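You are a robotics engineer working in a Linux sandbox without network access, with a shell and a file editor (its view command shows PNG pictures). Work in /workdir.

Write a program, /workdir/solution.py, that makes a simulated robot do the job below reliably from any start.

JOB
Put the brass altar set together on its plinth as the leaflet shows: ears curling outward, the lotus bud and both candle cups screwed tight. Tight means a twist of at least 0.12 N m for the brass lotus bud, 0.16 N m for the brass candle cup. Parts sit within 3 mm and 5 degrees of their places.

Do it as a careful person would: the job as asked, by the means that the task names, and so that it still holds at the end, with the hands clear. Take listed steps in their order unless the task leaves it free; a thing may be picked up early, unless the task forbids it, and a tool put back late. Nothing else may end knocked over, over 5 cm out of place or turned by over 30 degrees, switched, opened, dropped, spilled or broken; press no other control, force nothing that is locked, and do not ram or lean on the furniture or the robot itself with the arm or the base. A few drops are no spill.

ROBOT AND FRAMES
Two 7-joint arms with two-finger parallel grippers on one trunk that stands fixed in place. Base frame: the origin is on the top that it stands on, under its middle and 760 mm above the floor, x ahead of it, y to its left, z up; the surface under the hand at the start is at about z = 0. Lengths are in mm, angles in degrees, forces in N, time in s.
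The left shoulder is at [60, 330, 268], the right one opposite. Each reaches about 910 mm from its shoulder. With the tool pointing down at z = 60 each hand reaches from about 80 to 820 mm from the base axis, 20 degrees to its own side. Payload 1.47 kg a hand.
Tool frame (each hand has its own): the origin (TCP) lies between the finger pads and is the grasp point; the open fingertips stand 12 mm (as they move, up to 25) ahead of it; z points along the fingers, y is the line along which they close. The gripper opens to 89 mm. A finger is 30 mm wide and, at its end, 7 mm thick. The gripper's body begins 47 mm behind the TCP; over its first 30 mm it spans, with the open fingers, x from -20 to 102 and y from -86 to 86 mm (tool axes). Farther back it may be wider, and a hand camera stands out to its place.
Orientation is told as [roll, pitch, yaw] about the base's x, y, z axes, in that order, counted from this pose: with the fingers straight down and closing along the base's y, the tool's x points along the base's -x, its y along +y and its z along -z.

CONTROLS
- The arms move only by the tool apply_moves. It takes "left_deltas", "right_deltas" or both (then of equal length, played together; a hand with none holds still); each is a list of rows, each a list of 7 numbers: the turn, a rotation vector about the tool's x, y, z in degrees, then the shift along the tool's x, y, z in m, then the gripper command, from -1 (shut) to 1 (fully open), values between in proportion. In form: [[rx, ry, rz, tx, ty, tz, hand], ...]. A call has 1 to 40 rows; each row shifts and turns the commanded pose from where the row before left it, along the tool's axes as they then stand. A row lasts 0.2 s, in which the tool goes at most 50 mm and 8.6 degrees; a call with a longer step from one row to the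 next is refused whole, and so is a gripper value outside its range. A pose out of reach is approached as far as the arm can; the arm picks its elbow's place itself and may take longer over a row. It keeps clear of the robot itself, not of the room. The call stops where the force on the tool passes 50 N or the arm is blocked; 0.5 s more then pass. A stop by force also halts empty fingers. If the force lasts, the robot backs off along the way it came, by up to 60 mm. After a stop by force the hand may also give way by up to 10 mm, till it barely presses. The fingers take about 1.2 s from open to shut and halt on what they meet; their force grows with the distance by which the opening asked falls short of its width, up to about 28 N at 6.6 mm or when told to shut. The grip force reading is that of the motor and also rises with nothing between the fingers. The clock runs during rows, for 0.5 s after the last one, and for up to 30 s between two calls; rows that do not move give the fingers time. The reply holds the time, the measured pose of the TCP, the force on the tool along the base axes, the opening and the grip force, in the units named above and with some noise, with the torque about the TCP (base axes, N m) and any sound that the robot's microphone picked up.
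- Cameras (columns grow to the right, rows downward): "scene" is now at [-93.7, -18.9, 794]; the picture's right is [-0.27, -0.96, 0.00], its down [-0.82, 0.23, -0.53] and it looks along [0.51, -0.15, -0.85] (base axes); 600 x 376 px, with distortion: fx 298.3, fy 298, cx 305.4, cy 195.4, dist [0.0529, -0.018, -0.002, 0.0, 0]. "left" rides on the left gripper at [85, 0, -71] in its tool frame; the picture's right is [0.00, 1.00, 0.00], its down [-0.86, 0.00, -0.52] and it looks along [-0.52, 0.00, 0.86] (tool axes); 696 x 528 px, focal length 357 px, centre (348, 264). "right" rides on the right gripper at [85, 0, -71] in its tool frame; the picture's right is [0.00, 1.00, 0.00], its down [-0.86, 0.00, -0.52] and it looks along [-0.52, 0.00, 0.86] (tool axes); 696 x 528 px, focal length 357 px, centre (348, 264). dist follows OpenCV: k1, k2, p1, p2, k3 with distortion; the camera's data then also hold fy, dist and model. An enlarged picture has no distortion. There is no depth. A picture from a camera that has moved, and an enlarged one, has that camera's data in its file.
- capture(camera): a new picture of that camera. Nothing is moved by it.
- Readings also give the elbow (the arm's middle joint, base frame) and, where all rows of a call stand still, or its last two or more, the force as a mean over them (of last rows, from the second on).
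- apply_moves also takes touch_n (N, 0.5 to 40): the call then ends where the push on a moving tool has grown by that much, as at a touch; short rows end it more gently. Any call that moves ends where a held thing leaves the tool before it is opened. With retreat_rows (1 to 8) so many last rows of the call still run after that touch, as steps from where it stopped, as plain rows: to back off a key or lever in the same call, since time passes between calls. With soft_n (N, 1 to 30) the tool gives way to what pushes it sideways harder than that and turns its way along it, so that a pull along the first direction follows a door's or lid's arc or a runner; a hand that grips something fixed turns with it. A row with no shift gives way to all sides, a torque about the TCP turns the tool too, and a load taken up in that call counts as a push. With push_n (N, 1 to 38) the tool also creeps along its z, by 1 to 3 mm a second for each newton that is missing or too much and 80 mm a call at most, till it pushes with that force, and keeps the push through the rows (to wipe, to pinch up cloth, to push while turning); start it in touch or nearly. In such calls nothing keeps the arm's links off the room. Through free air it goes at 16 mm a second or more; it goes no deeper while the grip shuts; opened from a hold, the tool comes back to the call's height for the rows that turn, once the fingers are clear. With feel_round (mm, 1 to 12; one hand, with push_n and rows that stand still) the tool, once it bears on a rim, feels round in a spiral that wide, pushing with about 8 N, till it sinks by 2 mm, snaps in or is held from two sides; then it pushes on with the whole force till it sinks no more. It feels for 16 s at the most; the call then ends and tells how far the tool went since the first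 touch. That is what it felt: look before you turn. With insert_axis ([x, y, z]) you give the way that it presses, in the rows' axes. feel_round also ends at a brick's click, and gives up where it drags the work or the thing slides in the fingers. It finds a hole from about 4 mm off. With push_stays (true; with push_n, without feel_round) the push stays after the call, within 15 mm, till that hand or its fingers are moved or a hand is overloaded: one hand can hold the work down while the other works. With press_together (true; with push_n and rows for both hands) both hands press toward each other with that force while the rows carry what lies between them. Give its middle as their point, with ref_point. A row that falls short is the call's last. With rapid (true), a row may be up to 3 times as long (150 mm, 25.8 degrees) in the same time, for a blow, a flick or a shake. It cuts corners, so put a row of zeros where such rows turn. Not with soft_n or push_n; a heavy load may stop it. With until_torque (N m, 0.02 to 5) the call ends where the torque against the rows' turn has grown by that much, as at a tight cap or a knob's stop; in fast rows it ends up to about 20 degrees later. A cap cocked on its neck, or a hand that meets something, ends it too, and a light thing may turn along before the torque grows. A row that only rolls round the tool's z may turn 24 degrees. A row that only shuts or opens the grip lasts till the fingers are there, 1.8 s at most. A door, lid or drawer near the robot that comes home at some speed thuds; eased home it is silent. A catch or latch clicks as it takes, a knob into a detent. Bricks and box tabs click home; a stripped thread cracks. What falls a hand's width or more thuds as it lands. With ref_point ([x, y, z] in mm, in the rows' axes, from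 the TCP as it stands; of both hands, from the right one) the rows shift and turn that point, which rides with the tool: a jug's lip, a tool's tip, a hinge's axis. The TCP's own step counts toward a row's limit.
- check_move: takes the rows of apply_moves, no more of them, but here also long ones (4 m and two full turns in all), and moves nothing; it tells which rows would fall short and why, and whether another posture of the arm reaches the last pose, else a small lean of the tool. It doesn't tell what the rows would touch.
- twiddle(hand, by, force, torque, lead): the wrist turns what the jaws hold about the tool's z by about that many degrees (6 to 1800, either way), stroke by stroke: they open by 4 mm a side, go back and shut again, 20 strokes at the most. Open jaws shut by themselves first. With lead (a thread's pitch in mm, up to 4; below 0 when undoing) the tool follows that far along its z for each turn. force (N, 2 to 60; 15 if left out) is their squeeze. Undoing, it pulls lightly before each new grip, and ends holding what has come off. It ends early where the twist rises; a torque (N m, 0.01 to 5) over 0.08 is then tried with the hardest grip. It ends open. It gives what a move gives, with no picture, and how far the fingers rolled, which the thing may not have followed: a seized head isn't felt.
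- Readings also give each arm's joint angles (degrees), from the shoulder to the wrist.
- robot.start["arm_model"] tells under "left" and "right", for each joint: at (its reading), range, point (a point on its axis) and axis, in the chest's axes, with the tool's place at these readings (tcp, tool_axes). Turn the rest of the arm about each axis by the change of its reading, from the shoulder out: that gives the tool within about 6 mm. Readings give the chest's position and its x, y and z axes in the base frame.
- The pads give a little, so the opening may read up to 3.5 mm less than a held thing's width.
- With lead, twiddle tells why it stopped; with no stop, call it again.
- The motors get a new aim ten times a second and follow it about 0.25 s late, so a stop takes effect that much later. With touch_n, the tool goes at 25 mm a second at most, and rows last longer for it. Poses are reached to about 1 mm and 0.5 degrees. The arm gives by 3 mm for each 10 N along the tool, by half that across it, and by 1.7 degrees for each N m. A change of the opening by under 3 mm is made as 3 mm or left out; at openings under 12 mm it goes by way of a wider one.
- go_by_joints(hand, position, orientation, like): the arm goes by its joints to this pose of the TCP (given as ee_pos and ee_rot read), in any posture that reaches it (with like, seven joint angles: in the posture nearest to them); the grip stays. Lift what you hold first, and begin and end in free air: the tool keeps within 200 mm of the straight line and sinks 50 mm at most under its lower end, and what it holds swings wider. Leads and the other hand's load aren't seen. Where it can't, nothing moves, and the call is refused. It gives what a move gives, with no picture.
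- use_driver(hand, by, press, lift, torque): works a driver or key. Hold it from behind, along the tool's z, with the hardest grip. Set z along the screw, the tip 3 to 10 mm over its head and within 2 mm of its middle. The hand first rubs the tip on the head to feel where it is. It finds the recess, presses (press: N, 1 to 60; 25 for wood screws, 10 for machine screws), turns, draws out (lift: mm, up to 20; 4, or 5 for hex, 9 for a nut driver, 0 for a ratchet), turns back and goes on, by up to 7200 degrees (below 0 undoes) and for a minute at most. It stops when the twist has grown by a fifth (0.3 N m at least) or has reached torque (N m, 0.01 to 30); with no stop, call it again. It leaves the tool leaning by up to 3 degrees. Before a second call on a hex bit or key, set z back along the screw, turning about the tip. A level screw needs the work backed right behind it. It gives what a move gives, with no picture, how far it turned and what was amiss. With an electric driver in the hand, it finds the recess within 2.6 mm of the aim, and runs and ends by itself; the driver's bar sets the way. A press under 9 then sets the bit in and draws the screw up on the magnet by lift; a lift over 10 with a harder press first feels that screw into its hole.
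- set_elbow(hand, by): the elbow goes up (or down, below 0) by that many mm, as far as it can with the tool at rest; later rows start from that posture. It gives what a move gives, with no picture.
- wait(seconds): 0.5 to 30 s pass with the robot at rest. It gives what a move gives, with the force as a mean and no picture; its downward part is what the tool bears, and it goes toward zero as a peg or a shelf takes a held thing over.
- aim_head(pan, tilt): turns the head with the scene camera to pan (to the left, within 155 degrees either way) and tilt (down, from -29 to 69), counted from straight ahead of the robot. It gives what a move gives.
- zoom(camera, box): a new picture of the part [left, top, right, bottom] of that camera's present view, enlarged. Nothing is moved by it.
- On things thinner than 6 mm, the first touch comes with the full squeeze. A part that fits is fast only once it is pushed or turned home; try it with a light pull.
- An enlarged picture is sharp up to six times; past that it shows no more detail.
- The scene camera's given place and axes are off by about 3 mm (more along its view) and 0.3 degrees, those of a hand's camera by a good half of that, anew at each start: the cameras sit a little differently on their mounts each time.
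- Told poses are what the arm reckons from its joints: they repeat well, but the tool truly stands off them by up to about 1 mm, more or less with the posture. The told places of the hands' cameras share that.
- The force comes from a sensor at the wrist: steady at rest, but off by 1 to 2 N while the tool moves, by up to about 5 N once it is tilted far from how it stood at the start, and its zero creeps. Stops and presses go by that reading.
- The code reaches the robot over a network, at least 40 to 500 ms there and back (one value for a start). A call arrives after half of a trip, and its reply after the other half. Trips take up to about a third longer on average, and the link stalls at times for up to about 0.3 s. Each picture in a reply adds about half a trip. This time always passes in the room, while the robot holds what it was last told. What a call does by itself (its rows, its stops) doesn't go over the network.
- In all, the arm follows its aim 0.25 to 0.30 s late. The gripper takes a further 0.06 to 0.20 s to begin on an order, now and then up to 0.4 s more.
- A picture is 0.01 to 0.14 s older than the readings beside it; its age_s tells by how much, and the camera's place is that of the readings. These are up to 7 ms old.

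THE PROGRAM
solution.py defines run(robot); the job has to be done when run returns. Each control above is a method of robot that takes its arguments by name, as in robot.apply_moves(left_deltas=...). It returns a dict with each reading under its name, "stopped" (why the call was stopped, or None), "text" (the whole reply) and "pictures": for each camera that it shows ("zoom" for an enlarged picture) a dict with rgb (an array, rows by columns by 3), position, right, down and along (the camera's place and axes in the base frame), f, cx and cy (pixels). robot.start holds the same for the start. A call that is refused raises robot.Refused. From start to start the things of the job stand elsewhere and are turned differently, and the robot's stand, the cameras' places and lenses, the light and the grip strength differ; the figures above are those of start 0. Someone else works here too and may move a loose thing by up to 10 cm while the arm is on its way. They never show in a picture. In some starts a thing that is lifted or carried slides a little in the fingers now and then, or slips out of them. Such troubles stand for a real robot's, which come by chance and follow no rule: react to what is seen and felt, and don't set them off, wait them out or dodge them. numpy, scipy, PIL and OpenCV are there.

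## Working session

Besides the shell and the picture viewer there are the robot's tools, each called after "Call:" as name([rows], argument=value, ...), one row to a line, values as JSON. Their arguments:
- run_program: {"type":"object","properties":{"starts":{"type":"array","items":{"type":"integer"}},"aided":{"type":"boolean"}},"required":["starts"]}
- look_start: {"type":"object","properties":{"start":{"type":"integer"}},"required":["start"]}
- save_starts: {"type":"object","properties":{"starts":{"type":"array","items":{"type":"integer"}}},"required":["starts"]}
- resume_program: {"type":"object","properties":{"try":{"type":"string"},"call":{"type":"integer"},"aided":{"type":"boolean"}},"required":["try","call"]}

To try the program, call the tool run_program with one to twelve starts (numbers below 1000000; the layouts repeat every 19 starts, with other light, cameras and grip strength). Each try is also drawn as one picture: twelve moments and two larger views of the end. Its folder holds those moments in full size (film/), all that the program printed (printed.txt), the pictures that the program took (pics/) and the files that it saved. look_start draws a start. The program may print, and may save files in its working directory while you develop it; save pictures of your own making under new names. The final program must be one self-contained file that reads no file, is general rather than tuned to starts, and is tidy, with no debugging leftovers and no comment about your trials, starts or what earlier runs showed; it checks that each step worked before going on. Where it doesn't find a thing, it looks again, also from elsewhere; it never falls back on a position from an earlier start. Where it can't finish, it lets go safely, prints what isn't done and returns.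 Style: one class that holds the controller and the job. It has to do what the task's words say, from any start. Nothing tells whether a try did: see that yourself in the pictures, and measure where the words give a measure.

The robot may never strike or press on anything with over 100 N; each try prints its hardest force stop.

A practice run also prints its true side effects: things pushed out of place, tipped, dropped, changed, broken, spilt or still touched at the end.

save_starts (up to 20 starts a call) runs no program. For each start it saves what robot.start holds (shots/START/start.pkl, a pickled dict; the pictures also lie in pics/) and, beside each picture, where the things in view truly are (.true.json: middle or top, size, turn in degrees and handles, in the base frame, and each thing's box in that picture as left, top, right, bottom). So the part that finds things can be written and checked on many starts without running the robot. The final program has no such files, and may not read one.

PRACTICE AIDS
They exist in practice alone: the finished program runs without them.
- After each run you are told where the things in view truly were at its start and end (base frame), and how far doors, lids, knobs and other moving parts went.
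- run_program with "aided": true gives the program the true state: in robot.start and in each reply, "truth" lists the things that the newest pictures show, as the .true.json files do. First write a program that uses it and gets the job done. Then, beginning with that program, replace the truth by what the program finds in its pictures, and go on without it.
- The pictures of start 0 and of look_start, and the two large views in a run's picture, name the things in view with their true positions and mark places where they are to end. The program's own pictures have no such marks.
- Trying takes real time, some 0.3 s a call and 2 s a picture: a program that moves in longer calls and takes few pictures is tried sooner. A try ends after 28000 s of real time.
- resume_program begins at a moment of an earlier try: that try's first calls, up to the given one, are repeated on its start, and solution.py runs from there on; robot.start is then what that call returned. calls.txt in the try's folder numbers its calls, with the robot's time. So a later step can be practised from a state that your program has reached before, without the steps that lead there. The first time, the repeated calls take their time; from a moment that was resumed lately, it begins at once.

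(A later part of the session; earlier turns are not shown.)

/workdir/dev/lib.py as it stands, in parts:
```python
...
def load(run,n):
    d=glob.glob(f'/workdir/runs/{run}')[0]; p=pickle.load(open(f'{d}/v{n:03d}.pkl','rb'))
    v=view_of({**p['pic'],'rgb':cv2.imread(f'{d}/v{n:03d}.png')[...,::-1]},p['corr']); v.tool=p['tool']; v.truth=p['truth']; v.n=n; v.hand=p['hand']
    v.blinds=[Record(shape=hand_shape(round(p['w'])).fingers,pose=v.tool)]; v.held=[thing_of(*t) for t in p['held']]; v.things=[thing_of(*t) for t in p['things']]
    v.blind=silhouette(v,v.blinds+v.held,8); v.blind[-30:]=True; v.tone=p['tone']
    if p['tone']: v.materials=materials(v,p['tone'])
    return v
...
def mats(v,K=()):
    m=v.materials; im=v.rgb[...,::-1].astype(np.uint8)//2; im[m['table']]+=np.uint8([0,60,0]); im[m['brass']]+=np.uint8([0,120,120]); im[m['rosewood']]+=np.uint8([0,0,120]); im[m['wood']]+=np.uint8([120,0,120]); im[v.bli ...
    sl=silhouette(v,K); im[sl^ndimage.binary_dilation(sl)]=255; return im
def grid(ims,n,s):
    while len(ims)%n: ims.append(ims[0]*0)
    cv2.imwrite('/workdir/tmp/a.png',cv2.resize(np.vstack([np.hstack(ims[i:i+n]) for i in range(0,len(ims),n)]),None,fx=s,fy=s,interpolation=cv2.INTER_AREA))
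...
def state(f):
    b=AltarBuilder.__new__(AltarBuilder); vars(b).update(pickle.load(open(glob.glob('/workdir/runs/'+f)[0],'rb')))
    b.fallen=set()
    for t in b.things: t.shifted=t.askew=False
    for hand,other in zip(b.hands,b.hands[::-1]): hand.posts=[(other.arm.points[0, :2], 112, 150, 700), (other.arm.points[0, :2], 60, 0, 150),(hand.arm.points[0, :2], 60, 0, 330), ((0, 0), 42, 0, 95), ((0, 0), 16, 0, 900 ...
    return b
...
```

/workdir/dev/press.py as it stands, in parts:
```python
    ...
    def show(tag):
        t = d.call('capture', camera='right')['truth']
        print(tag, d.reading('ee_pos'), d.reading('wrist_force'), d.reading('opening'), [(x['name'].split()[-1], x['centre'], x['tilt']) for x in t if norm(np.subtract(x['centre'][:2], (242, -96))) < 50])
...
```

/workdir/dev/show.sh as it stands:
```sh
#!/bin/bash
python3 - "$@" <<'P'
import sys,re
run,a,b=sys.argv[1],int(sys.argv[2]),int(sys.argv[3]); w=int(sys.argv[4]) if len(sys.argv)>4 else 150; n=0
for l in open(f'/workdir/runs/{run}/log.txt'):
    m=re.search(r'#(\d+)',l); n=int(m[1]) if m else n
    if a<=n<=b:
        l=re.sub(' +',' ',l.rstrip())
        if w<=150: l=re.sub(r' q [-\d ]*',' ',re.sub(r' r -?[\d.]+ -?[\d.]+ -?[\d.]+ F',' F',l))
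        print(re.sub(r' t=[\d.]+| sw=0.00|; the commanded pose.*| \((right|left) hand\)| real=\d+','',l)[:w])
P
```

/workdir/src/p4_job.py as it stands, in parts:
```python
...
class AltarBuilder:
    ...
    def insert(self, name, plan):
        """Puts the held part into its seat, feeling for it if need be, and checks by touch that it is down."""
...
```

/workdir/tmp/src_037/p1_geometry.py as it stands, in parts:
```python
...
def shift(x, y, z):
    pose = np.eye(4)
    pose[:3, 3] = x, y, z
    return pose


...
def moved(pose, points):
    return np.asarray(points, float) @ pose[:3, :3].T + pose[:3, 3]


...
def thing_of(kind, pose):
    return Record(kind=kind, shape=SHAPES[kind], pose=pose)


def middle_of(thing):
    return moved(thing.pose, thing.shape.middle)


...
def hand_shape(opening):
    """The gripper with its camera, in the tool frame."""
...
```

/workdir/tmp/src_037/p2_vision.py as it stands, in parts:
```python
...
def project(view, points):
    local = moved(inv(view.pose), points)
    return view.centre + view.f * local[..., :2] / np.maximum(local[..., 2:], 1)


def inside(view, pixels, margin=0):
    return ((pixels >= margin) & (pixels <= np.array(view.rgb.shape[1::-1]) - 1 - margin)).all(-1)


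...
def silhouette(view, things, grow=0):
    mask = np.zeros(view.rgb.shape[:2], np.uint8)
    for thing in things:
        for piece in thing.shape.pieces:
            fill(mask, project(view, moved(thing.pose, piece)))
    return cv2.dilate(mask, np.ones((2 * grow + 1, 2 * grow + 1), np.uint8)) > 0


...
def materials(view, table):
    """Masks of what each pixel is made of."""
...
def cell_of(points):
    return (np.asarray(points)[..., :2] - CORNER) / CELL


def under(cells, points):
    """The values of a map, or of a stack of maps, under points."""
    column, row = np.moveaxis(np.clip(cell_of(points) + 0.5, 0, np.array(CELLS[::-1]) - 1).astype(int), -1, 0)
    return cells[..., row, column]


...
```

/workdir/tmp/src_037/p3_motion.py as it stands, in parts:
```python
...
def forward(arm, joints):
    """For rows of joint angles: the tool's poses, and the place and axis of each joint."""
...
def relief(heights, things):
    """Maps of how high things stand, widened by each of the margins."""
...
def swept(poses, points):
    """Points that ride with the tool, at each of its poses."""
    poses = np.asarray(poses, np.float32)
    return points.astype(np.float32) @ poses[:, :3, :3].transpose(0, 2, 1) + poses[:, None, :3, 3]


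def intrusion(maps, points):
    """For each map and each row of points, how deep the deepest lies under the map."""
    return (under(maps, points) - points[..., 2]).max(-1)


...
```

Call:
run_program(starts=[90,91,92,94,95,96,97,98,100,101], aided=false)

```text
start 90: the program ran to its end; ended at 1370 s after 713 calls; force stops 0; side effects: none; picture: runs/037_start90/film.png
truly, at the start (base frame, mm): rosewood plinth middle [386.0, -106.0, 16.0], turned -49.0 degrees; brass censer middle [233.0, -131.0, 47.0], turned 122.0 degrees; brass ear middle [195.0, 92.0, 44.0], turned -28.0 degrees; brass ear middle [252.0, 61.0, 44.0], turned -28.0 degrees; censer lid middle [194.0, -420.0, 23.0], turned 115.0 degrees; brass candlestick middle [399.0, -303.0, 62.0], turned -62.0 degrees; brass drip pan middle [525.0, -296.0, 8.0], turned -45.0 degrees; brass candlestick middle [367.0, -424.0, 62.0], turned -155.0 degrees; brass drip pan middle [566.0, -412.0, 8.0], turned -78.0 degrees; brass lotus bud middle [234.0, -281.0, 13.0], turned 23.0 degrees; brass candle cup middle [468.0, -363.0, 13.0], turned -115.0 degrees; brass candle cup middle [498.0, -483.0, 13.0], turned 173.0 degrees; altar set leaflet middle [544.0, 76.0, 133.0], turned -47.0 degrees; blue plug middle [565.0, -532.0, 7.0], turned -49.0 degrees; slotted block middle [220.0, 78.0, 11.0], turned -28.0 degrees; yellow plug middle [591.0, -563.0, 7.0], turned -49.0 degrees
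truly, at the end (base frame, mm): rosewood plinth middle [387.0, -105.0, 16.0], turned -49.0 degrees; brass censer middle [387.0, -105.0, 72.0], turned 129.0 degrees; brass ear middle [430.0, -157.0, 113.0], turned -51.0 degrees; brass ear middle [345.0, -53.0, 113.0], turned 129.0 degrees; censer lid middle [387.0, -105.0, 134.0], turned -26.0 degrees; brass candlestick middle [466.0, -195.0, 87.0], turned -15.0 degrees; brass drip pan middle [308.0, -14.0, 137.0], turned -123.0 degrees; brass candlestick middle [308.0, -14.0, 87.0], turned -56.0 degrees; brass drip pan middle [466.0, -194.0, 137.0], turned 148.0 degrees; brass lotus bud middle [387.0, -105.0, 165.0], turned 157.0 degrees; brass candle cup middle [466.0, -195.0, 155.0], turned -20.0 degrees; brass candle cup middle [308.0, -14.0, 155.0], turned 22.0 degrees
Trouble: the ear slipped out of the fingers.
Trouble: the bud slipped out of the fingers.
The altar set is put together.
real 1810 sim 1369.9 looks 115

start 91: the program ran to its end; ended at 1218 s after 646 calls; force stops 0; side effects: none; picture: runs/037_start91/film.png
truly, at the start (base frame, mm): rosewood plinth middle [328.0, -140.0, 16.0], turned -43.0 degrees; brass censer middle [167.0, -166.0, 47.0], turned 139.0 degrees; brass ear middle [116.0, 68.0, 44.0], turned -29.0 degrees; brass ear middle [173.0, 37.0, 44.0], turned -29.0 degrees; brass candlestick middle [344.0, -315.0, 62.0], turned 13.0 degrees; brass drip pan middle [447.0, -370.0, 8.0], turned 122.0 degrees; brass candlestick middle [289.0, -385.0, 62.0], turned 140.0 degrees; brass drip pan middle [550.0, -395.0, 8.0], turned -63.0 degrees; brass lotus bud middle [332.0, -480.0, 13.0], turned 164.0 degrees; brass candle cup middle [233.0, -322.0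, 13.0], turned 146.0 degrees; brass candle cup middle [600.0, -485.0, 13.0], turned -79.0 degrees; altar set leaflet middle [469.0, 39.0, 133.0], turned -35.0 degrees; blue plug middle [548.0, -547.0, 7.0], turned -43.0 degrees; yellow plug middle [577.0, -574.0, 7.0], turned -43.0 degrees; green plug middle [606.0, -602.0, 7.0], turned -43.0 degrees; slotted block middle [141.0, 54.0, 11.0], turned -29.0 degrees
truly, at the end (base frame, mm): rosewood plinth middle [328.0, -140.0, 16.0], turned -43.0 degrees; brass censer middle [329.0, -140.0, 72.0], turned 136.0 degrees; brass ear middle [377.0, -187.0, 113.0], turned -44.0 degrees; brass ear middle [280.0, -93.0, 113.0], turned 136.0 degrees; censer lid middle [329.0, -140.0, 134.0], turned 33.0 degrees; brass candlestick middle [416.0, -221.0, 87.0], turned 70.0 degrees; brass drip pan middle [240.0, -56.0, 137.0], turned -113.0 degrees; brass candlestick middle [241.0, -57.0, 87.0], turned -153.0 degrees; brass drip pan middle [416.0, -221.0, 137.0], turned 52.0 degrees; brass lotus bud middle [329.0, -140.0, 165.0], turned -9.0 degrees; brass candle cup middle [241.0, -57.0, 155.0], turned -23.0 degrees; brass candle cup middle [416.0, -221.0, 155.0], turned 151.0 degrees
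Trouble: the bud slipped out of the fingers.
The altar set is put together.
real 1640 sim 1218.3 looks 104

start 92: the program ran to its end; ended at 1110 s after 611 calls; force stops 0; side effects: none; picture: runs/037_start92/film.png
truly, at the start (base frame, mm): rosewood plinth middle [345.0, -177.0, 16.0], turned -43.0 degrees; brass censer middle [261.0, -269.0, 47.0], turned -43.0 degrees; brass ear middle [147.0, 44.0, 44.0], turned -54.0 degrees; brass ear middle [185.0, -8.0, 44.0], turned -54.0 degrees; censer lid middle [199.0, -409.0, 23.0], turned -157.0 degrees; brass candlestick middle [345.0, -354.0, 62.0], turned -46.0 degrees; brass drip pan middle [456.0, -381.0, 8.0], turned -45.0 degrees; brass candlestick middle [300.0, -461.0, 62.0], turned 71.0 degrees; brass drip pan middle [538.0, -463.0, 8.0], turned -69.0 degrees; brass lotus bud middle [155.0, -219.0, 13.0], turned 155.0 degrees; brass candle cup middle [394.0, -424.0, 13.0], turned -35.0 degrees; brass candle cup middle [446.0, -510.0, 13.0], turned -8.0 degrees; altar set leaflet middle [461.0, 49.0, 133.0], turned -33.0 degrees; slotted block middle [164.0, 21.0, 11.0], turned -54.0 degrees; blue plug middle [578.0, -565.0, 7.0], turned -41.0 degrees
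truly, at the end (base frame, mm): rosewood plinth middle [346.0, -177.0, 16.0], turned -44.0 degrees; brass censer middle [347.0, -177.0, 72.0], turned -44.0 degrees; brass ear middle [395.0, -224.0, 113.0], turned -45.0 degrees; brass ear middle [299.0, -130.0, 113.0], turned 136.0 degrees; censer lid middle [346.0, -178.0, 134.0], turned -114.0 degrees; brass candlestick middle [433.0, -259.0, 87.0], turned 21.0 degrees; brass drip pan middle [259.0, -94.0, 137.0], turned 141.0 degrees; brass candlestick middle [259.0, -94.0, 87.0], turned 154.0 degrees; brass drip pan middle [434.0, -259.0, 137.0], turned 59.0 degrees; brass lotus bud middle [346.0, -178.0, 165.0], turned -99.0 degrees; brass candle cup middle [433.0, -259.0, 155.0], turned 120.0 degrees; brass candle cup middle [259.0, -94.0, 155.0], turned 137.0 degrees
The altar set is put together.
real 1535 sim 1109.7 looks 89

start 94: the program ran to its end; ended at 1446 s after 703 calls; force stops 0; side effects: none; picture: runs/037_start94/film.png
truly, at the start (base frame, mm): rosewood plinth middle [352.0, -479.0, 16.0], turned 136.0 degrees; brass censer middle [427.0, -376.0, 47.0], turned 141.0 degrees; brass ear middle [642.0, -636.0, 44.0], turned 151.0 degrees; brass ear middle [585.0, -604.0, 44.0], turned 151.0 degrees; censer lid middle [288.0, -223.0, 23.0], turned -18.0 degrees; brass candlestick middle [544.0, -468.0, 62.0], turned -169.0 degrees; brass drip pan middle [209.0, -313.0, 8.0], turned 137.0 degrees; brass candlestick middle [550.0, -162.0, 62.0], turned -92.0 degrees; brass drip pan middle [183.0, -204.0, 8.0], turned -49.0 degrees; brass lotus bud middle [485.0, -261.0, 13.0], turned 149.0 degrees; brass candle cup middle [407.0, -134.0, 13.0], turned -68.0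 degrees; brass candle cup middle [245.0, -126.0, 13.0], turned -128.0 degrees; altar set leaflet middle [232.0, -644.0, 133.0], turned 140.0 degrees; slotted block middle [617.0, -622.0, 11.0], turned 151.0 degrees; blue plug middle [136.0, -70.0, 7.0], turned 136.0 degrees; yellow plug middle [107.0, -43.0, 7.0], turned 136.0 degrees
truly, at the end (base frame, mm): rosewood plinth middle [352.0, -481.0, 16.0], turned 136.0 degrees; brass censer middle [353.0, -481.0, 72.0], turned 136.0 degrees; brass ear middle [304.0, -434.0, 113.0], turned 136.0 degrees; brass ear middle [401.0, -528.0, 113.0], turned -44.0 degrees; censer lid middle [353.0, -482.0, 134.0], turned 140.0 degrees; brass candlestick middle [440.0, -564.0, 87.0], turned -99.0 degrees; brass drip pan middle [266.0, -397.0, 137.0], turned -134.0 degrees; brass candlestick middle [266.0, -397.0, 87.0], turned -18.0 degrees; brass drip pan middle [440.0, -564.0, 137.0], turned -13.0 degrees; brass lotus bud middle [353.0, -482.0, 165.0], turned -47.0 degrees; brass candle cup middle [440.0, -564.0, 155.0], turned -128.0 degrees; brass candle cup middle [266.0, -397.0, 155.0], turned 23.0 degrees; altar set leaflet middle [232.0, -644.0, 133.0], turned 140.0 degrees
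Trouble: the censer slipped out of the fingers.
The altar set is put together.
real 1903 sim 1445.7 looks 113

start 95: the program ran to its end; ended at 1128 s after 604 calls; force stops 0; side effects: none; picture: runs/037_start95/film.png
truly, at the start (base frame, mm): rosewood plinth middle [400.0, -109.0, 16.0], turned -43.0 degrees; brass censer middle [223.0, -115.0, 47.0], turned 137.0 degrees; brass ear middle [202.0, 104.0, 44.0], turned -60.0 degrees; brass ear middle [235.0, 48.0, 44.0], turned -60.0 degrees; censer lid middle [511.0, -354.0, 23.0], turned 173.0 degrees; brass drip pan middle [323.0, -274.0, 8.0], turned 128.0 degrees; brass candlestick middle [395.0, -435.0, 62.0], turned 143.0 degrees; brass drip pan middle [621.0, -409.0, 8.0], turned -21.0 degrees; brass lotus bud middle [411.0, -250.0, 13.0], turned 116.0 degrees; brass candle cup middle [535.0, -472.0, 13.0], turned 45.0 degrees; altar set leaflet middle [552.0, 87.0, 133.0], turned -42.0 degrees; slotted block middle [217.0, 79.0, 11.0], turned -60.0 degrees; blue plug middle [624.0, -513.0, 7.0], turned -43.0 degrees; yellow plug middle [653.0, -540.0, 7.0], turned -43.0 degrees; green plug middle [683.0, -568.0, 7.0], turned -43.0 degrees
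truly, at the end (base frame, mm): rosewood plinth middle [401.0, -108.0, 16.0], turned -43.0 degrees; brass censer middle [401.0, -109.0, 72.0], turned 136.0 degrees; brass ear middle [450.0, -156.0, 113.0], turned -44.0 degrees; brass ear middle [352.0, -61.0, 113.0], turned 136.0 degrees; censer lid middle [400.0, -109.0, 134.0], turned 133.0 degrees; brass candlestick middle [490.0, -189.0, 87.0], turned -160.0 degrees; brass drip pan middle [490.0, -189.0, 137.0], turned -177.0 degrees; brass candlestick middle [312.0, -26.0, 87.0], turned -145.0 degrees; brass drip pan middle [313.0, -26.0, 137.0], turned 110.0 degrees; brass lotus bud middle [400.0, -109.0, 165.0], turned 46.0 degrees; brass candle cup middle [312.0, -26.0, 155.0], turned -179.0 degrees; brass candle cup middle [490.0, -189.0, 155.0], turned 118.0 degrees
The altar set is put together.
real 1524 sim 1128.2 looks 90

start 96: the program ran to its end; ended at 1333 s after 624 calls; force stops 0; side effects: none; picture: runs/037_start96/film.png
truly, at the start (base frame, mm): rosewood plinth middle [362.0, -110.0, 16.0], turned -40.0 degrees; brass censer middle [250.0, -184.0, 47.0], turned -38.0 degrees; brass ear middle [133.0, 74.0, 44.0], turned -36.0 degrees; brass ear middle [186.0, 36.0, 44.0], turned -36.0 degrees; censer lid middle [395.0, -362.0, 23.0], turned 106.0 degrees; brass candlestick middle [230.0, -359.0, 62.0], turned 2.0 degrees; brass drip pan middle [507.0, -275.0, 8.0], turned -41.0 degrees; brass candlestick middle [322.0, -281.0, 62.0], turned 154.0 degrees; brass drip pan middle [501.0, -442.0, 8.0], turned -11.0 degrees; brass lotus bud middle [155.0, -122.0, 13.0], turned 179.0 degrees; brass candle cup middle [311.0, -438.0, 13.0], turned 23.0 degrees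; brass candle cup middle [584.0, -373.0, 13.0], turned -119.0 degrees; altar set leaflet middle [474.0, 64.0, 133.0], turned -37.0 degrees; blue plug middle [607.0, -503.0, 7.0], turned -40.0 degrees; yellow plug middle [638.0, -528.0, 7.0], turned -40.0 degrees; green plug middle [668.0, -554.0, 7.0], turned -40.0 degrees
truly, at the end (base frame, mm): rosewood plinth middle [363.0, -110.0, 16.0], turned -40.0 degrees; brass censer middle [364.0, -110.0, 72.0], turned -40.0 degrees; brass ear middle [313.0, -66.0, 113.0], turned 140.0 degrees; brass ear middle [416.0, -154.0, 113.0], turned -40.0 degrees; censer lid middle [364.0, -110.0, 134.0], turned 122.0 degrees; brass candlestick middle [455.0, -186.0, 87.0], turned 120.0 degrees; brass drip pan middle [455.0, -185.0, 137.0], turned 78.0 degrees; brass candlestick middle [270.0, -33.0, 87.0], turned -132.0 degrees; brass drip pan middle [270.0, -32.0, 137.0], turned -57.0 degrees; brass lotus bud middle [364.0, -110.0, 165.0], turned 95.0 degrees; brass candle cup middle [270.0, -33.0, 155.0], turned 80.0 degrees; brass candle cup middle [455.0, -186.0, 155.0], turned 110.0 degrees
The altar set is put together.
real 1796 sim 1333.0 looks 86

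start 97: the program ran to its end; ended at 1389 s after 614 calls; force stops 0; side effects: none; picture: runs/037_start97/film.png
truly, at the start (base frame, mm): rosewood plinth middle [400.0, -102.0, 16.0], turned -45.0 degrees; brass censer middle [348.0, -235.0, 47.0], turned -40.0 degrees; brass ear middle [127.0, 81.0, 44.0], turned -27.0 degrees; brass ear middle [185.0, 51.0, 44.0], turned -27.0 degrees; censer lid middle [256.0, -286.0, 23.0], turned 51.0 degrees; brass candlestick middle [214.0, -64.0, 62.0], turned -95.0 degrees; brass drip pan middle [498.0, -309.0, 8.0], turned -37.0 degrees; brass candlestick middle [296.0, -417.0, 62.0], turned -144.0 degrees; brass drip pan middle [566.0, -418.0, 8.0], turned 93.0 degrees; brass lotus bud middle [342.0, -358.0, 13.0], turned 47.0 degrees; brass candle cup middle [415.0, -374.0, 13.0], turned 62.0 degrees; brass candle cup middle [455.0, -434.0, 13.0], turned -168.0 degrees; altar set leaflet middle [539.0, 79.0, 133.0], turned -52.0 degrees; blue plug middle [597.0, -503.0, 7.0], turned -45.0 degrees; yellow plug middle [625.0, -531.0, 7.0], turned -45.0 degrees; green plug middle [653.0, -560.0, 7.0], turned -45.0 degrees
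truly, at the end (base frame, mm): rosewood plinth middle [401.0, -102.0, 16.0], turned -45.0 degrees; brass censer middle [401.0, -101.0, 72.0], turned -46.0 degrees; brass ear middle [448.0, -149.0, 113.0], turned -46.0 degrees; brass ear middle [354.0, -53.0, 113.0], turned 135.0 degrees; censer lid middle [401.0, -101.0, 134.0], turned 135.0 degrees; brass candlestick middle [316.0, -16.0, 87.0], turned -17.0 degrees; brass drip pan middle [316.0, -16.0, 137.0], turned 11.0 degrees; brass candlestick middle [486.0, -186.0, 87.0], turned -89.0 degrees; brass drip pan middle [485.0, -186.0, 137.0], turned -32.0 degrees; brass lotus bud middle [401.0, -101.0, 165.0], turned -125.0 degrees; brass candle cup middle [486.0, -186.0, 155.0], turned 164.0 degrees; brass candle cup middle [316.0, -16.0, 155.0], turned 179.0 degrees
The altar set is put together.
real 1806 sim 1388.8 looks 93

start 98: the program ran to its end; ended at 1421 s after 682 calls; force stops 0; side effects: none; picture: runs/037_start98/film.png
truly, at the start (base frame, mm): rosewood plinth middle [305.0, -165.0, 16.0], turned -48.0 degrees; brass censer middle [193.0, -211.0, 47.0], turned -50.0 degrees; brass ear middle [117.0, 48.0, 44.0], turned -61.0 degrees; brass ear middle [149.0, -9.0, 44.0], turned -61.0 degrees; censer lid middle [88.0, -95.0, 23.0], turned 115.0 degrees; brass candlestick middle [200.0, -371.0, 62.0], turned 158.0 degrees; brass drip pan middle [430.0, -385.0, 8.0], turned -53.0 degrees; brass candlestick middle [113.0, -428.0, 62.0], turned -178.0 degrees; brass drip pan middle [469.0, -486.0, 8.0], turned 31.0 degrees; brass lotus bud middle [253.0, -431.0, 13.0], turned 36.0 degrees; brass candle cup middle [317.0, -318.0, 13.0], turned -154.0 degrees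; brass candle cup middle [417.0, -566.0, 13.0], turned -55.0 degrees; altar set leaflet middle [439.0, -15.0, 133.0], turned -43.0 degrees; blue plug middle [491.0, -589.0, 7.0], turned -48.0 degrees; yellow plug middle [518.0, -618.0, 7.0], turned -48.0 degrees; green plug middle [544.0, -648.0, 7.0], turned -48.0 degrees
truly, at the end (base frame, mm): rosewood plinth middle [306.0, -165.0, 16.0], turned -48.0 degrees; brass censer middle [306.0, -165.0, 72.0], turned -50.0 degrees; brass ear middle [349.0, -216.0, 113.0], turned -49.0 degrees; brass ear middle [262.0, -113.0, 113.0], turned 130.0 degrees; censer lid middle [305.0, -165.0, 134.0], turned 91.0 degrees; brass candlestick middle [386.0, -253.0, 87.0], turned -83.0 degrees; brass drip pan middle [225.0, -74.0, 137.0], turned 161.0 degrees; brass candlestick middle [226.0, -75.0, 87.0], turned -84.0 degrees; brass drip pan middle [386.0, -253.0, 137.0], turned -32.0 degrees; brass lotus bud middle [305.0, -165.0, 165.0], turned 27.0 degrees; brass candle cup middle [226.0, -75.0, 155.0], turned -66.0 degrees; brass candle cup middle [386.0, -253.0, 155.0], turned 146.0 degrees
Trouble: stopped in row 21 (right hand): the arm was blocked (hand on something outside); the commanded pose is now the measured one.
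The altar set is put together.
real 1846 sim 1421.1 looks 110

start 100: the program ran to its end; ended at 1602 s after 804 calls; force stops 0; side effects: none; picture: runs/037_start100/film.png
truly, at the start (base frame, mm): rosewood plinth middle [410.0, -63.0, 16.0], turned -96.0 degrees; brass censer middle [295.0, 19.0, 47.0], turned -88.0 degrees; brass ear middle [376.0, 234.0, 44.0], turned -62.0 degrees; brass ear middle [407.0, 177.0, 44.0], turned -62.0 degrees; censer lid middle [160.0, -55.0, 23.0], turned -116.0 degrees; brass candlestick middle [298.0, -140.0, 62.0], turned 57.0 degrees; brass drip pan middle [321.0, -270.0, 8.0], turned -3.0 degrees; brass candlestick middle [47.0, -103.0, 62.0], turned -34.0 degrees; brass drip pan middle [306.0, -462.0, 8.0], turned -13.0 degrees; brass lotus bud middle [135.0, -190.0, 13.0], turned -162.0 degrees; brass candle cup middle [182.0, -299.0, 13.0], turned -171.0 degrees; brass candle cup middle [252.0, -378.0, 13.0], turned -98.0 degrees; altar set leaflet middle [647.0, 15.0, 133.0], turned -111.0 degrees; slotted block middle [389.0, 209.0, 11.0], turned -62.0 degrees; left party speaker middle [424.0, -592.0, 87.0], turned -96.0 degrees
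truly, at the end (base frame, mm): rosewood plinth middle [411.0, -63.0, 16.0], turned -96.0 degrees; brass censer middle [412.0, -62.0, 72.0], turned -97.0 degrees; brass ear middle [420.0, 4.0, 113.0], turned 83.0 degrees; brass ear middle [403.0, -129.0, 113.0], turned -97.0 degrees; censer lid middle [412.0, -63.0, 134.0], turned -65.0 degrees; brass candlestick middle [399.0, -181.0, 87.0], turned 115.0 degrees; brass drip pan middle [399.0, -181.0, 137.0], turned -140.0 degrees; brass candlestick middle [425.0, 57.0, 87.0], turned -40.0 degrees; brass drip pan middle [425.0, 57.0, 138.0], turned -8.0 degrees; brass lotus bud middle [412.0, -63.0, 165.0], turned 154.0 degrees; brass candle cup middle [349.0, -304.0, 20.0], turned -166.0 degrees; brass candle cup middle [399.0, -181.0, 155.0], turned 49.0 degrees; microphone receiver middle [416.0, -752.0, 37.0], turned -96.0 degrees; left party speaker middle [424.0, -592.0, 87.0], turned -96.0 degrees; wiring chart middle [641.0, -803.0, 133.0], turned -96.0 degrees
Trouble: the fingers missed the bud.
Trouble: the cup slipped out of the fingers.
Trouble: no cup is in sight.
Trouble: no cup is in sight.
Trouble: no cup is in sight.
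Trouble: no cup is in sight.
Trouble: no cup is in sight.
Trouble: no cup is in sight.
Not done: second cup.
real 1928 sim 1601.6 looks 173

start 101: the program ran to its end; ended at 1129 s after 605 calls; force stops 0; side effects: none; picture: runs/037_start101/film.png
truly, at the start (base frame, mm): rosewood plinth middle [347.0, -500.0, 16.0], turned 132.0 degrees; brass censer middle [442.0, -409.0, 47.0], turned 132.0 degrees; brass ear middle [568.0, -667.0, 44.0], turned 160.0 degrees; brass ear middle [507.0, -644.0, 44.0], turned 160.0 degrees; censer lid middle [513.0, -347.0, 23.0], turned 131.0 degrees; brass candlestick middle [344.0, -319.0, 62.0], turned 128.0 degrees; brass drip pan middle [279.0, -228.0, 8.0], turned -3.0 degrees; brass candlestick middle [415.0, -145.0, 62.0], turned 133.0 degrees; brass drip pan middle [131.0, -237.0, 8.0], turned 131.0 degrees; brass lotus bud middle [494.0, -192.0, 13.0], turned -8.0 degrees; brass candle cup middle [417.0, -280.0, 13.0], turned -128.0 degrees; brass candle cup middle [174.0, -133.0, 13.0], turned -114.0 degrees; altar set leaflet middle [162.0, -662.0, 133.0], turned 141.0 degrees; slotted block middle [541.0, -657.0, 11.0], turned 160.0 degrees; blue plug middle [152.0, -66.0, 7.0], turned 131.0 degrees; yellow plug middle [126.0, -35.0, 7.0], turned 131.0 degrees
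truly, at the end (base frame, mm): rosewood plinth middle [348.0, -500.0, 16.0], turned 131.0 degrees; brass censer middle [349.0, -500.0, 72.0], turned 131.0 degrees; brass ear middle [393.0, -551.0, 113.0], turned -49.0 degrees; brass ear middle [305.0, -449.0, 113.0], turned 131.0 degrees; censer lid middle [348.0, -501.0, 134.0], turned -146.0 degrees; brass candlestick middle [428.0, -590.0, 87.0], turned -170.0 degrees; brass drip pan middle [268.0, -410.0, 137.0], turned -63.0 degrees; brass candlestick middle [268.0, -409.0, 87.0], turned -167.0 degrees; brass drip pan middle [428.0, -590.0, 137.0], turned -167.0 degrees; brass lotus bud middle [348.0, -501.0, 165.0], turned -120.0 degrees; brass candle cup middle [268.0, -409.0, 155.0], turned -125.0 degrees; brass candle cup middle [428.0, -590.0, 155.0], turned -125.0 degrees; altar set leaflet middle [162.0, -662.0, 133.0], turned 141.0 degrees
The altar set is put together.
real 1585 sim 1128.6 looks 88
```

```bash
cd /workdir && cat > dev/at.sh <<'E'
#!/bin/bash
# at.sh run pattern before after width
n=$(grep -n "$2" runs/$1/log.txt | head -1 | cut -d: -f1); c=$(head -$n runs/$1/log.txt | grep -o '#[0-9]*' | tail -1 | tr -d '#'); dev/show.sh $1 $((c-$3)) $((c+$4)) ${5:-150} | sed 's/ Tz [-0-9.]*//'
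E
chmod +x dev/at.sh; grep "things \[" runs/037_start100/log.txt | sed -n '3,4p' | cut -c1-900; grep -n ">survey" runs/037_start100/log.txt; dev/at.sh 037_start100 '!! .*cup slipped' 3 0; dev/at.sh 037_start100 '>survey 2' 0 40 | grep look | tr '\n' ' '; cat dev/surv.py
```

```text
      things [('plinth', [413.0, -62.0, 16.0], 0), ('candlestick', [401.0, -182.0, 86.0], 0), ('candlestick', [426.0, 57.0, 86.0], 1), ('censer', [414.0, -63.0, 71.0], 0), ('ear', [421.0, 4.0, 113.0], 0), ('ear', [406.0, -130.0, 113.0], 0), ('lid', [414.0, -63.0, 133.0], 0), ('bud', [414.0, -63.0, 164.0], 0), ('pan', [401.0, -182.0, 138.0], 0), ('pan', [426.0, 57.0, 138.0], 1), ('cup', [401.0, -182.0, 155.0], 0), ('block', [390.0, 210.0, 11.0], 0)] ['plinth', 'first candlestick', 'second candlestick', 'censer', 'first ear', 'second ear', 'lid', 'bud', 'first pan', 'second pan', 'first cup']
      things [('plinth', [412.0, -62.0, 16.0], 0), ('candlestick', [401.0, -182.0, 86.0], 0), ('candlestick', [426.0, 57.0, 86.0], 1), ('censer', [413.0, -63.0, 71.0], 0), ('ear', [421.0, 4.0, 113.0], 0), ('ear', [406.0, -130.0, 113.0], 0), ('lid', [413.0, -63.0, 133.0], 0), ('bud', [413.0, -63.0, 164.0], 0), ('pan', [401.0, -182.0, 138.0], 0), ('pan', [426.0, 57.0, 138.0], 1), ('cup', [401.0, -182.0, 155.0], 0), ('block', [390.0, 210.0, 11.0], 0)] ['plinth', 'first candlestick', 'second candlestick', 'censer', 'first ear', 'second ear', 'lid', 'bud', 'first pan', 'second pan', 'first cup']
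1:>survey 0 real=0
397:>survey 1 real=664
887:>survey 2 real=1560
934:>survey 3 real=1636
969:>survey 4 real=1692
1002:>survey 5 real=1745
1043:>survey 6 real=1808
1078:>survey 7 real=1867
 #604 apply1 r p 348.8 -303.3 46.0 F 0.8 0.4 0.1 w 26.2 g 28 hardest press of base, trunk or arm so far: 46 N
 #605 apply7 r p 349.1 -303.5 69.0 F 0.8 0.3 -0.2 w 26.2 g 0 hardest press of base, trunk or arm so far: 46 N
>insert second cup
>hover cup False
>examine candlestick
 #606 apply3 r p 348.6 -303.6 71.8 F 0.8 0.1 -0.2 w 0.0 g 20 hardest press of base, trunk or arm so far: 46 N STOP 1: the held thing left the t
 #607 apply6 r p 348.6 -303.6 71.8 F 0.9 0.2 -0.2 w 0.0 g 20 hardest press of base, trunk or arm so far: 46 N
 !! examine the cup slipped out of the fingers
 !! hover the cup slipped out of the fingers
 !! insert the cup slipped out of the fingers
 !! mount the cup slipped out of the fingers
>let_go
 look 103 #616  look 104 #618  look 105 #620  look 106 #622  look 107 #624  look 108 #629  look 109 #631  look 110 #633  look 111 #635  look 112 #637  look 113 #639  look 114 #641  look 115 #643  look 116 #645 >look_at_seat second cup  look 117 #649  fit look_at_seat cup [117] m=0.15 n=137 d= [ 0.31 -2.64 -0.19] [-0.13 0.41 -0.01] at [426.22 54.03 134.75] import re
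def surveys(run):
    """lists (view numbers, state file after) of each survey of a run"""
    out=[];cur=None
    for l in open(f'/workdir/runs/{run}/log.txt'):
        if l.startswith('>survey'): cur=[]
        elif l.startswith('>') and cur is not None: out.append(cur); cur=None
        elif cur is not None and l.startswith('    look'): cur.append(int(l.split()[1]))
    return out
```

```bash
cd /workdir && dev/at.sh 037_start98 'blocked' 6 2 200; dev/at.sh 037_start100 'missed the bud' 10 0
```

```text
 #435 apply14 r p 561.6 -369.4 330.2 r 0.2 0.0 -123.5 F 0.5 -0.1 -0.5 w 38.4 g 0 q 56 11 -67 94 10 81 -68
 #436 go_by0 r p 558.6 -373.5 329.8 r 0.0 0.0 -180.0 F 0.3 -0.5 -0.8 w 38.4 g 0 q -1 4 -4 95 0 80 -5
 #437 apply12 r p 557.1 -373.2 92.2 r 0.0 0.0 -179.9 F -0.2 -0.3 -0.4 w 38.4 g 0 q -5 16 0 121 0 43 -5
 look 79 #438
 identify cup -> cup [79] m=0.92 n=189 tilt=85 mid [ 555.78 -370.99 12.68] was [ 558.1 -373.58 13.47]
>plan cup
 plan (np.float64(7.8), 'right', 'lean', 66, 19, 'goal', array([ 558.1 , -373.58, 0. ]), [[16.0, 64.0, 1.0, 66.0, -41.0, 105.0, 148.0], [-11.0, 20.0, 1.0, 127.0, 37.0, 31.0, 79.0]])
 #439 apply1 r p 557.1 -373.2 92.2 r 0.0 0.0 -179.9 F -0.3 -0.3 -0.3 w 38.4 g 0 q -5 16 0 121 0 43 -5
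 #440 apply3 r p 557.0 -373.4 154.9 r 0.0 0.1 -179.9 F 0.5 -0.1 -0.2 w 38.4 g 0 q -5 10 0 117 0 53 -5
 #441 apply21 r p 578.6 -356.3 148.7 r -5.4 63.5 53.5 F 0.4 -1.4 -0.6 w 38.4 g 0 q 30 53 -22 69 -28 105 136 the right wrist leant on something, up to 49 N hardest press of base, trunk or arm 
 !! mount stopped in row 21: the arm was blocked (hand on something outside)
>let_go
 #442 apply11 r p 578.6 -357.0 329.7 r 0.1 0.1 58.6 F 0.2 -0.4 -0.1 w 38.4 g 0 q 16 9 -20 90 3 82 116 the right wrist leant on something, up to 5 N hardest press of base, trunk or arm so far: 
>survey 1
 #443 apply2 l p 338.4 815.7 420.0 r 0.1 -0.1 -119.8 F -0.5 0.0 -0.3 w 89.0 g 0 q -59 24 -3 52 1 103 0 hardest press of base, trunk or arm so far: 48 N
 look 57 #250
 identify bud -> bud [57] m=0.68 n=213 tilt=0 mid [258.61 95.63 19.58] was [258.53 96.06 19.55]
>plan bud
 plan (np.float64(5.5), 'right', 'lean', 0, 0, 'goal', array([412.73, -64.14, 144.35]), [[65.0, 19.0, 0.0, 129.0, -0.0, 33.0, 50.0], [37.0, -2.0, 0.0,
 #251 apply1 r p 258.6 96.2 117.5 F -0.1 -0.2 -0.4 w 37.1 g 0 hardest press of base, trunk or arm so far: 46 N
 #252 apply9 r p 258.9 96.0 89.5 F 0.4 -0.5 -0.3 w 37.1 g 0 right hand out of reach, approached as far as the arm can: row 7 (row 7: the arm 
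 #253 apply11 touch_n=5 r p 258.6 95.7 86.4 F 0.0 -0.1 0.1 w 37.1 g 0 right hand out of reach, approached as far as the arm can: row 2 (row 2
 look 58 #254
 fit reach_for bud [58] m=0.67 n=207 d= [-0.66 0.47 0.13] [ 0. -0.03 0. ] at [257.96 96.11 0.16]
 fit reach_for bud [57, 58] m=0.64 n=420 d= [-0.14 0.33 0.34] [0.01 0.01 0. ] at [258.48 95.97 0.37]
 #255 apply12 touch_n=4 r p 258.7 95.7 86.5 F 0.0 -0.2 0.0 w 37.1 g 0 right hand out of reach, approached as far as the arm can: row 1 (row 1
 #256 apply7 touch_n=4 r p 258.7 95.7 86.5 F 0.0 -0.2 0.0 w 37.1 g 0 right hand out of reach, approached as far as the arm can: row 1 (row 1:
 #257 apply7 touch_n=4 r p 258.7 95.7 86.5 F 0.0 -0.2 -0.1 w 37.1 g 0 right hand out of reach, approached as far as the arm can: row 1 (row 1
 #258 apply7 touch_n=4 r p 258.7 95.7 86.5 F 0.0 -0.2 0.1 w 37.1 g 0 right hand out of reach, approached as far as the arm can: row 1 (row 1:
 #259 apply7 touch_n=4 r p 258.7 95.7 86.5 F -0.1 -0.2 0.1 w 37.1 g 0 right hand out of reach, approached as far as the arm can: row 1 (row 1
>pick bud
 #260 apply1 r p 258.7 95.7 86.5 F 0.0 -0.1 0.0 w 0.0 g 21 hardest press of base, trunk or arm so far: 46 N
 !! pick the fingers missed the bud
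 !! mount the fingers missed the bud
>let_go
```

```bash
cd /workdir && for d in runs/02[2-5]_* runs/03[157]_*; do l=$(grep -m1 "leant\|hardest press" $d/log.txt); [ -n "$l" ] && echo "$d $l" | cut -c1-330; done; dev/at.sh 037_start100 'hardest press' 8 2 330
```

```text
runs/022_start37    #761 t=1392.5 apply13 r p 267.4 -397.5 184.4 r 0.3 0.3 -40.8 F -0.7 0.6 0.4 Tz -0.01 w 37.6 g 0 q 61 -99 -49 158 -54 113 -96 the right forearm leant on something, up to 4 N
runs/023_start41    #345 t=715.6 apply20 touch_n=4 r p 631.5 -310.9 134.1 r 1.6 -56.0 -115.8 F -0.4 0.6 -3.2 Tz 0.09 w 23.1 g 28 q 16 60 6 52 -44 110 -43 the right wrist leant on something, up to 23 N
runs/025_start60    #544 t=1016.2 apply10 touch_n=5 r p 537.2 -398.5 32.2 r -0.5 66.1 55.5 F 0.7 0.0 0.3 Tz -0.12 w 38.2 g 0 q 31 61 -28 80 -22 91 139 the right wrist leant on something, up to 6 N
runs/037_start100    #246 t=508.4 apply10 touch_n=3 r p 258.9 77.2 26.7 r 0.0 67.2 -86.8 F 0.5 -0.4 0.4 Tz 0.05 w 24.1 g 28 q 19 54 16 145 -53 -66 -24 the right forearm leant on something, up to 47 N hardest press of base, trunk or arm so far: 46 N STOP 6 (right hand): touch; the commanded pose now lies on the row's line, as far
runs/037_start98    #441 t=926.2 apply21 r p 578.6 -356.3 148.7 r -5.4 63.5 53.5 F 0.4 -1.4 -0.6 Tz -0.11 w 38.4 g 0 q 30 53 -22 69 -28 105 136 the right wrist leant on something, up to 49 N hardest press of base, trunk or arm so far: 48 N STOP 21 (right hand): the arm was blocked (hand on something outside)
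 #238 apply1 r p 251.3 31.4 31.0 r -0.1 -23.7 -7.0 F 0.1 -0.1 0.3 w 24.1 g 28 q 41 12 28 142 -58 34 -55
 #239 apply7 r p 251.0 31.4 53.3 r 0.0 -23.6 -7.0 F 0.1 -0.3 -1.3 w 24.1 g 28 q 40 8 29 143 -51 35 -60
>set_down
 #240 apply3 r p 251.2 31.8 91.2 r 0.0 -23.7 -7.0 F -0.1 -0.2 -0.9 w 24.1 g 28 q 39 1 31 144 -41 38 -70
 #241 apply27 r p 259.6 76.6 65.5 r 0.0 67.6 -86.8 F 0.2 -0.4 -0.9 w 24.1 g 28 q 17 46 18 149 -54 -64 -20
 look 56 #242
 held bud 56 d [-0.52 0.04 0.16] 0.1 None
 #243 apply2 r p 259.5 76.2 78.3 r -0.1 67.6 -86.9 F 0.1 -0.4 -1.1 w 24.1 g 28 q 16 43 18 150 -55 -63 -18
 #244 apply3 r p 259.8 77.6 77.9 r 0.0 67.6 -86.8 F 0.0 -0.3 -1.1 w 24.1 g 28 q 16 43 18 150 -54 -63 -18
 #245 apply8 touch_n=4 r p 259.7 77.1 47.1 r -0.2 67.1 -87.4 F 0.3 -0.3 -0.9 w 24.1 g 28 q 18 50 17 148 -53 -64 -22
 #246 apply10 touch_n=3 r p 258.9 77.2 26.7 r 0.0 67.2 -86.8 F 0.5 -0.4 0.4 w 24.1 g 28 q 19 54 16 145 -53 -66 -24 the right forearm leant on something, up to 47 N hardest press of base, trunk or arm so far: 46 N STOP 6: touch
 #247 apply1 r p 259.1 77.1 26.6 r 0.0 67.2 -86.8 F 0.2 -0.3 -0.2 w 37.1 g 0 q 19 54 16 145 -53 -66 -24 hardest press of base, trunk or arm so far: 46 N
>examine bud
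 #248 apply3 r p 259.5 76.6 94.2 r 0.0 67.2 -86.8 F 0.3 -0.3 -0.2 w 37.1 g 0 q 15 39 19 152 -55 -62 -15 hardest press of base, trunk or arm so far: 46 N
```

```bash
cd /workdir && sed -n '/^def draw/,$p' dev/lib.py; ls runs/037_start98/ | grep -v '^v' | tr '\n' ' '
```

```text
def draw(v,things,others=None,reach=1):
    im=np.clip(v.rgb[...,::-1]*1.4,0,255).astype(np.uint8).copy()
    for t in things:
        P,pl,g,f=edges(v,t,[o for o in (v.things+v.held if others is None else others) if o is not t]+v.blinds,reach)
        for q,a,b in zip(project(v,P),g,f): cv2.circle(im,tuple(np.round(q*16).astype(int)),28,(0,0,255) if not b else (0,255,0) if abs(a)<.3 else (255,255,0) if a<0 else (255,0,255),-1,cv2.LINE_AA,4)
    return im
def mats(v,K=()):
    m=v.materials; im=v.rgb[...,::-1].astype(np.uint8)//2; im[m['table']]+=np.uint8([0,60,0]); im[m['brass']]+=np.uint8([0,120,120]); im[m['rosewood']]+=np.uint8([0,0,120]); im[m['wood']]+=np.uint8([120,0,120]); im[v.blind]+=np.uint8([60,0,0])
    sl=silhouette(v,K); im[sl^ndimage.binary_dilation(sl)]=255; return im
def grid(ims,n,s):
    while len(ims)%n: ims.append(ims[0]*0)
    cv2.imwrite('/workdir/tmp/a.png',cv2.resize(np.vstack([np.hstack(ims[i:i+n]) for i in range(0,len(ims),n)]),None,fx=s,fy=s,interpolation=cv2.INTER_AREA))
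def world(d):
    n=int(d.split('start')[1])%19
    b=AltarBuilder(Record(start=pickle.load(open(f'/workdir/shots/{n}/start.pkl','rb')))); b.things,b.built,b.heights=pickle.load(open(d+'/world.pkl','rb')); return b
def state(f):
    b=AltarBuilder.__new__(AltarBuilder); vars(b).update(pickle.load(open(glob.glob('/workdir/runs/'+f)[0],'rb')))
    b.fallen=set()
    for t in b.things: t.shifted=t.askew=False
    for hand,other in zip(b.hands,b.hands[::-1]): hand.posts=[(other.arm.points[0, :2], 112, 150, 700), (other.arm.points[0, :2], 60, 0, 150),(hand.arm.points[0, :2], 60, 0, 330), ((0, 0), 42, 0, 95), ((0, 0), 16, 0, 900)]
    return b
def upto(b,last):
    for name,seat in SEATS.items():
        t=b.choose(seat.kind)
        if name==last: return t,seat
        t.pose=b.built[seat.host].pose@seat.pose; t.host=b.built[seat.host]; b.built[name]=t
def hmap(b):
    return cv2.applyColorMap(np.clip(relief(b.heights,b.things)[0]*1.2,0,255).astype(np.uint8),cv2.COLORMAP_TURBO)[150:800,150:650].transpose(1,0,2)[::-1,::-1].copy()
calls.txt film film.png inspect_669.pkl log.txt mount_128.pkl mount_172.pkl mount_199.pkl mount_224.pkl mount_247.pkl mount_364.pkl mount_390.pkl mount_41.pkl mount_414.pkl mount_468.pkl mount_565.pkl mount_83.pkl pics printed.txt screw_295.pkl screw_511.pkl screw_618.pkl solution.py survey_0.pkl survey_442.pkl 
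```

```bash
cd /workdir && head -5 dev/lib.py; cat > tmp/t1.py <<'E'
import sys; sys.path.insert(0,'/workdir/dev')
from lib import *
ims=[]
for f,q in (('037_start98/mount_414.pkl',[30,53,-22,69,-28,105,136]),('037_start100/survey_2*.pkl',[19,54,16,145,-53,-66,-24]),('025_start60/mount_5*.pkl',[31,61,-28,80,-22,91,139])):
    b=state(f); arm=b.hands[1].arm
    T,P,A=forward(arm,np.array([q],float)); T,P,A=T[0],P[0],A[0]
    print(T[:3,3].round(),P.round().tolist(), moved(inv(T),P[4:]).round().tolist())
    m=relief(b.heights,b.things)
    print(under(m[0],P), intrusion(m,swept([T],hand_shape(38).skin)).ravel())
    im=cv2.applyColorMap(np.clip(m[0]*0.8,0,255).astype(np.uint8),cv2.COLORMAP_TURBO)
    pts=np.vstack([P,T[:3,3]]); cv2.polylines(im,[cell_of(pts).astype(np.int32)],False,(255,255,255),2)
    ims.append(im[150:800,150:650].transpose(1,0,2)[::-1,::-1].copy())
grid(ims,3,0.8)
E
python3 tmp/t1.py; grep "plan (" runs/037_start100/log.txt | sed -n 8,10p | cut -c1-250
```

```text
import sys,glob,pickle,time
exec(''.join(open('/workdir/src/'+f).read() for f in ('p1_geometry.py','p2_vision.py','p3_motion.py','p4_job.py')))
np.set_printoptions(precision=2,suppress=True,linewidth=200)
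six=lambda T: np.r_[T[:3,3],turn_of(T)]
def load(run,n):
[ 577. -349.  150.] [[60.0, -330.0, 268.0], [60.0, -330.0, 268.0], [263.0, -213.0, 444.0], [298.0, -215.0, 406.0], [629.0, -151.0, 307.0], [629.0, -151.0, 307.0], [644.0, -233.0, 217.0]] [[55.0, 53.0, -247.0], [55.0, 53.0, -247.0], [-0.0, -0.0, -150.0]]
[ 0.    0.    0.   32.55  0.    0.    0.  ] [-123.92 -123.92 -123.92 -123.92]
[259.  80.  29.] [[60.0, -330.0, 268.0], [60.0, -330.0, 268.0], [284.0, -253.0, 440.0], [307.0, -229.0, 400.0], [242.0, -176.0, 59.0], [242.0, -176.0, 59.0], [267.0, -59.0, 86.0]] [[-70.0, -31.0, -247.0], [-70.0, -31.0, -247.0], [-0.0, -0.0, -150.0]]
[0. 0. 0. 0. 0. 0. 0.] [-5.53 -5.53 40.91 46.93]
[ 542. -403.   34.] [[60.0, -330.0, 268.0], [60.0, -330.0, 268.0], [280.0, -198.0, 410.0], [312.0, -207.0, 369.0], [611.0, -205.0, 185.0], [611.0, -205.0, 185.0], [617.0, -288.0, 94.0]] [[57.0, 50.0, -247.0], [57.0, 50.0, -247.0], [-0.0, 0.0, -150.0]]
[  0.    0.  102.5 102.5   0.    0.    0. ] [-9.71 -9.71 -9.71 -9.71]
      plan (np.float64(16.9), 'right', 'lean', 24, 67, 'goal', array([258.53,  96.06,   0.  ]), [[62.0, 11.0, 6.0, 143.0, -53.0, 31.0, -57.0], [89.0, 29.0, -40.0, 151.0, 135.0, 75.0, -162.0]])
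      plan (np.float64(5.5), 'right', 'lean', 0, 0, 'goal', array([412.73, -64.14, 144.35]), [[65.0, 19.0, 0.0, 129.0, -0.0, 33.0, 50.0], [37.0, -2.0, 0.0, 128.0, -0.0, 54.0, 29.0]])
      plan (np.float64(5.5), 'right', 'lean', 0, 0, 'goal', array([413.04, -63.89, 144.86]), [[65.0, 19.0, 0.0, 128.0, -0.0, 33.0, 110.0], [37.0, -2.0, 0.0, 127.0, 0.0, 55.0, 89.0]])
```

View /workdir/tmp/a.png

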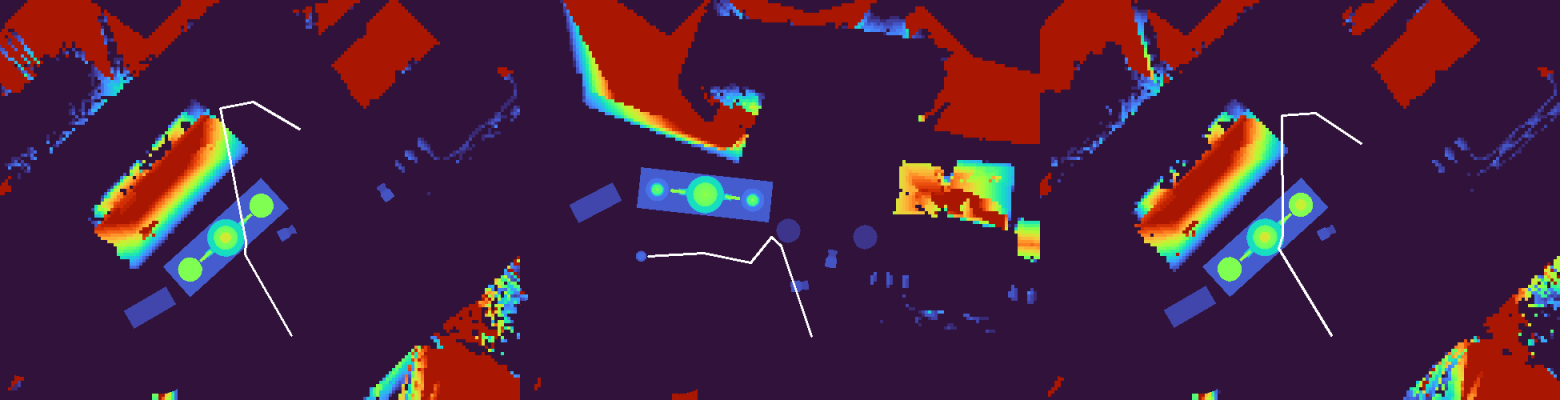

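```bash
cd /workdir && cat > tmp/t2.py <<'E'
import sys; sys.path.insert(0,'/workdir/dev')
from lib import *
run='037_start100'
V=[load(run,n) for n in range(103,117)]
cup=thing_of('cup',shift(349,-304,0)); ims=[]
for v in V:
    p=project(v,middle_of(cup))
    if inside(v,p,40):
        x,y=p.astype(int); m=mats(v,[cup]); print(v.n,v.hand,p,v.tone, (silhouette(v,[cup])&v.materials['brass']).sum()/silhouette(v,[cup]).sum())
        ims.append(np.vstack([v.rgb[y-40:y+40,x-40:x+40,::-1].astype(np.uint8),m[y-40:y+40,x-40:x+40]]))
cv2.imwrite('tmp/a.png',cv2.resize(np.hstack(ims),None,fx=2.5,fy=2.5,interpolation=cv2.INTER_NEAREST))
E
python3 tmp/t2.py
```

```text
103 left [306.61  60.95] (np.float32(0.0068439245), np.float32(0.14764297)) 0.6440677966101694
104 left [608.84 134.32] (np.float32(0.0068439245), np.float32(0.14764297)) 0.8046132971506106
109 right [187.27 468.11] (np.float32(0.005371213), np.float32(0.13577926)) 0.40371621621621623
110 right [262.85 407.67] (np.float32(0.005371213), np.float32(0.13577926)) 0.6536203522504892
111 right [362.8  388.43] (np.float32(0.005371213), np.float32(0.13577926)) 0.5863539445628998
112 right [459.87 421.29] (np.float32(0.005371213), np.float32(0.13577926)) 0.6992619926199262
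114 right [489.87 275.86] (np.float32(0.005371213), np.float32(0.13577926)) 0.6688172043010753
115 right [311.62 219.27] (np.float32(0.005371213), np.float32(0.13577926)) 0.581140350877193
116 right [186.84 319.78] (np.float32(0.005371213), np.float32(0.13577926)) 0.4341801385681293
```

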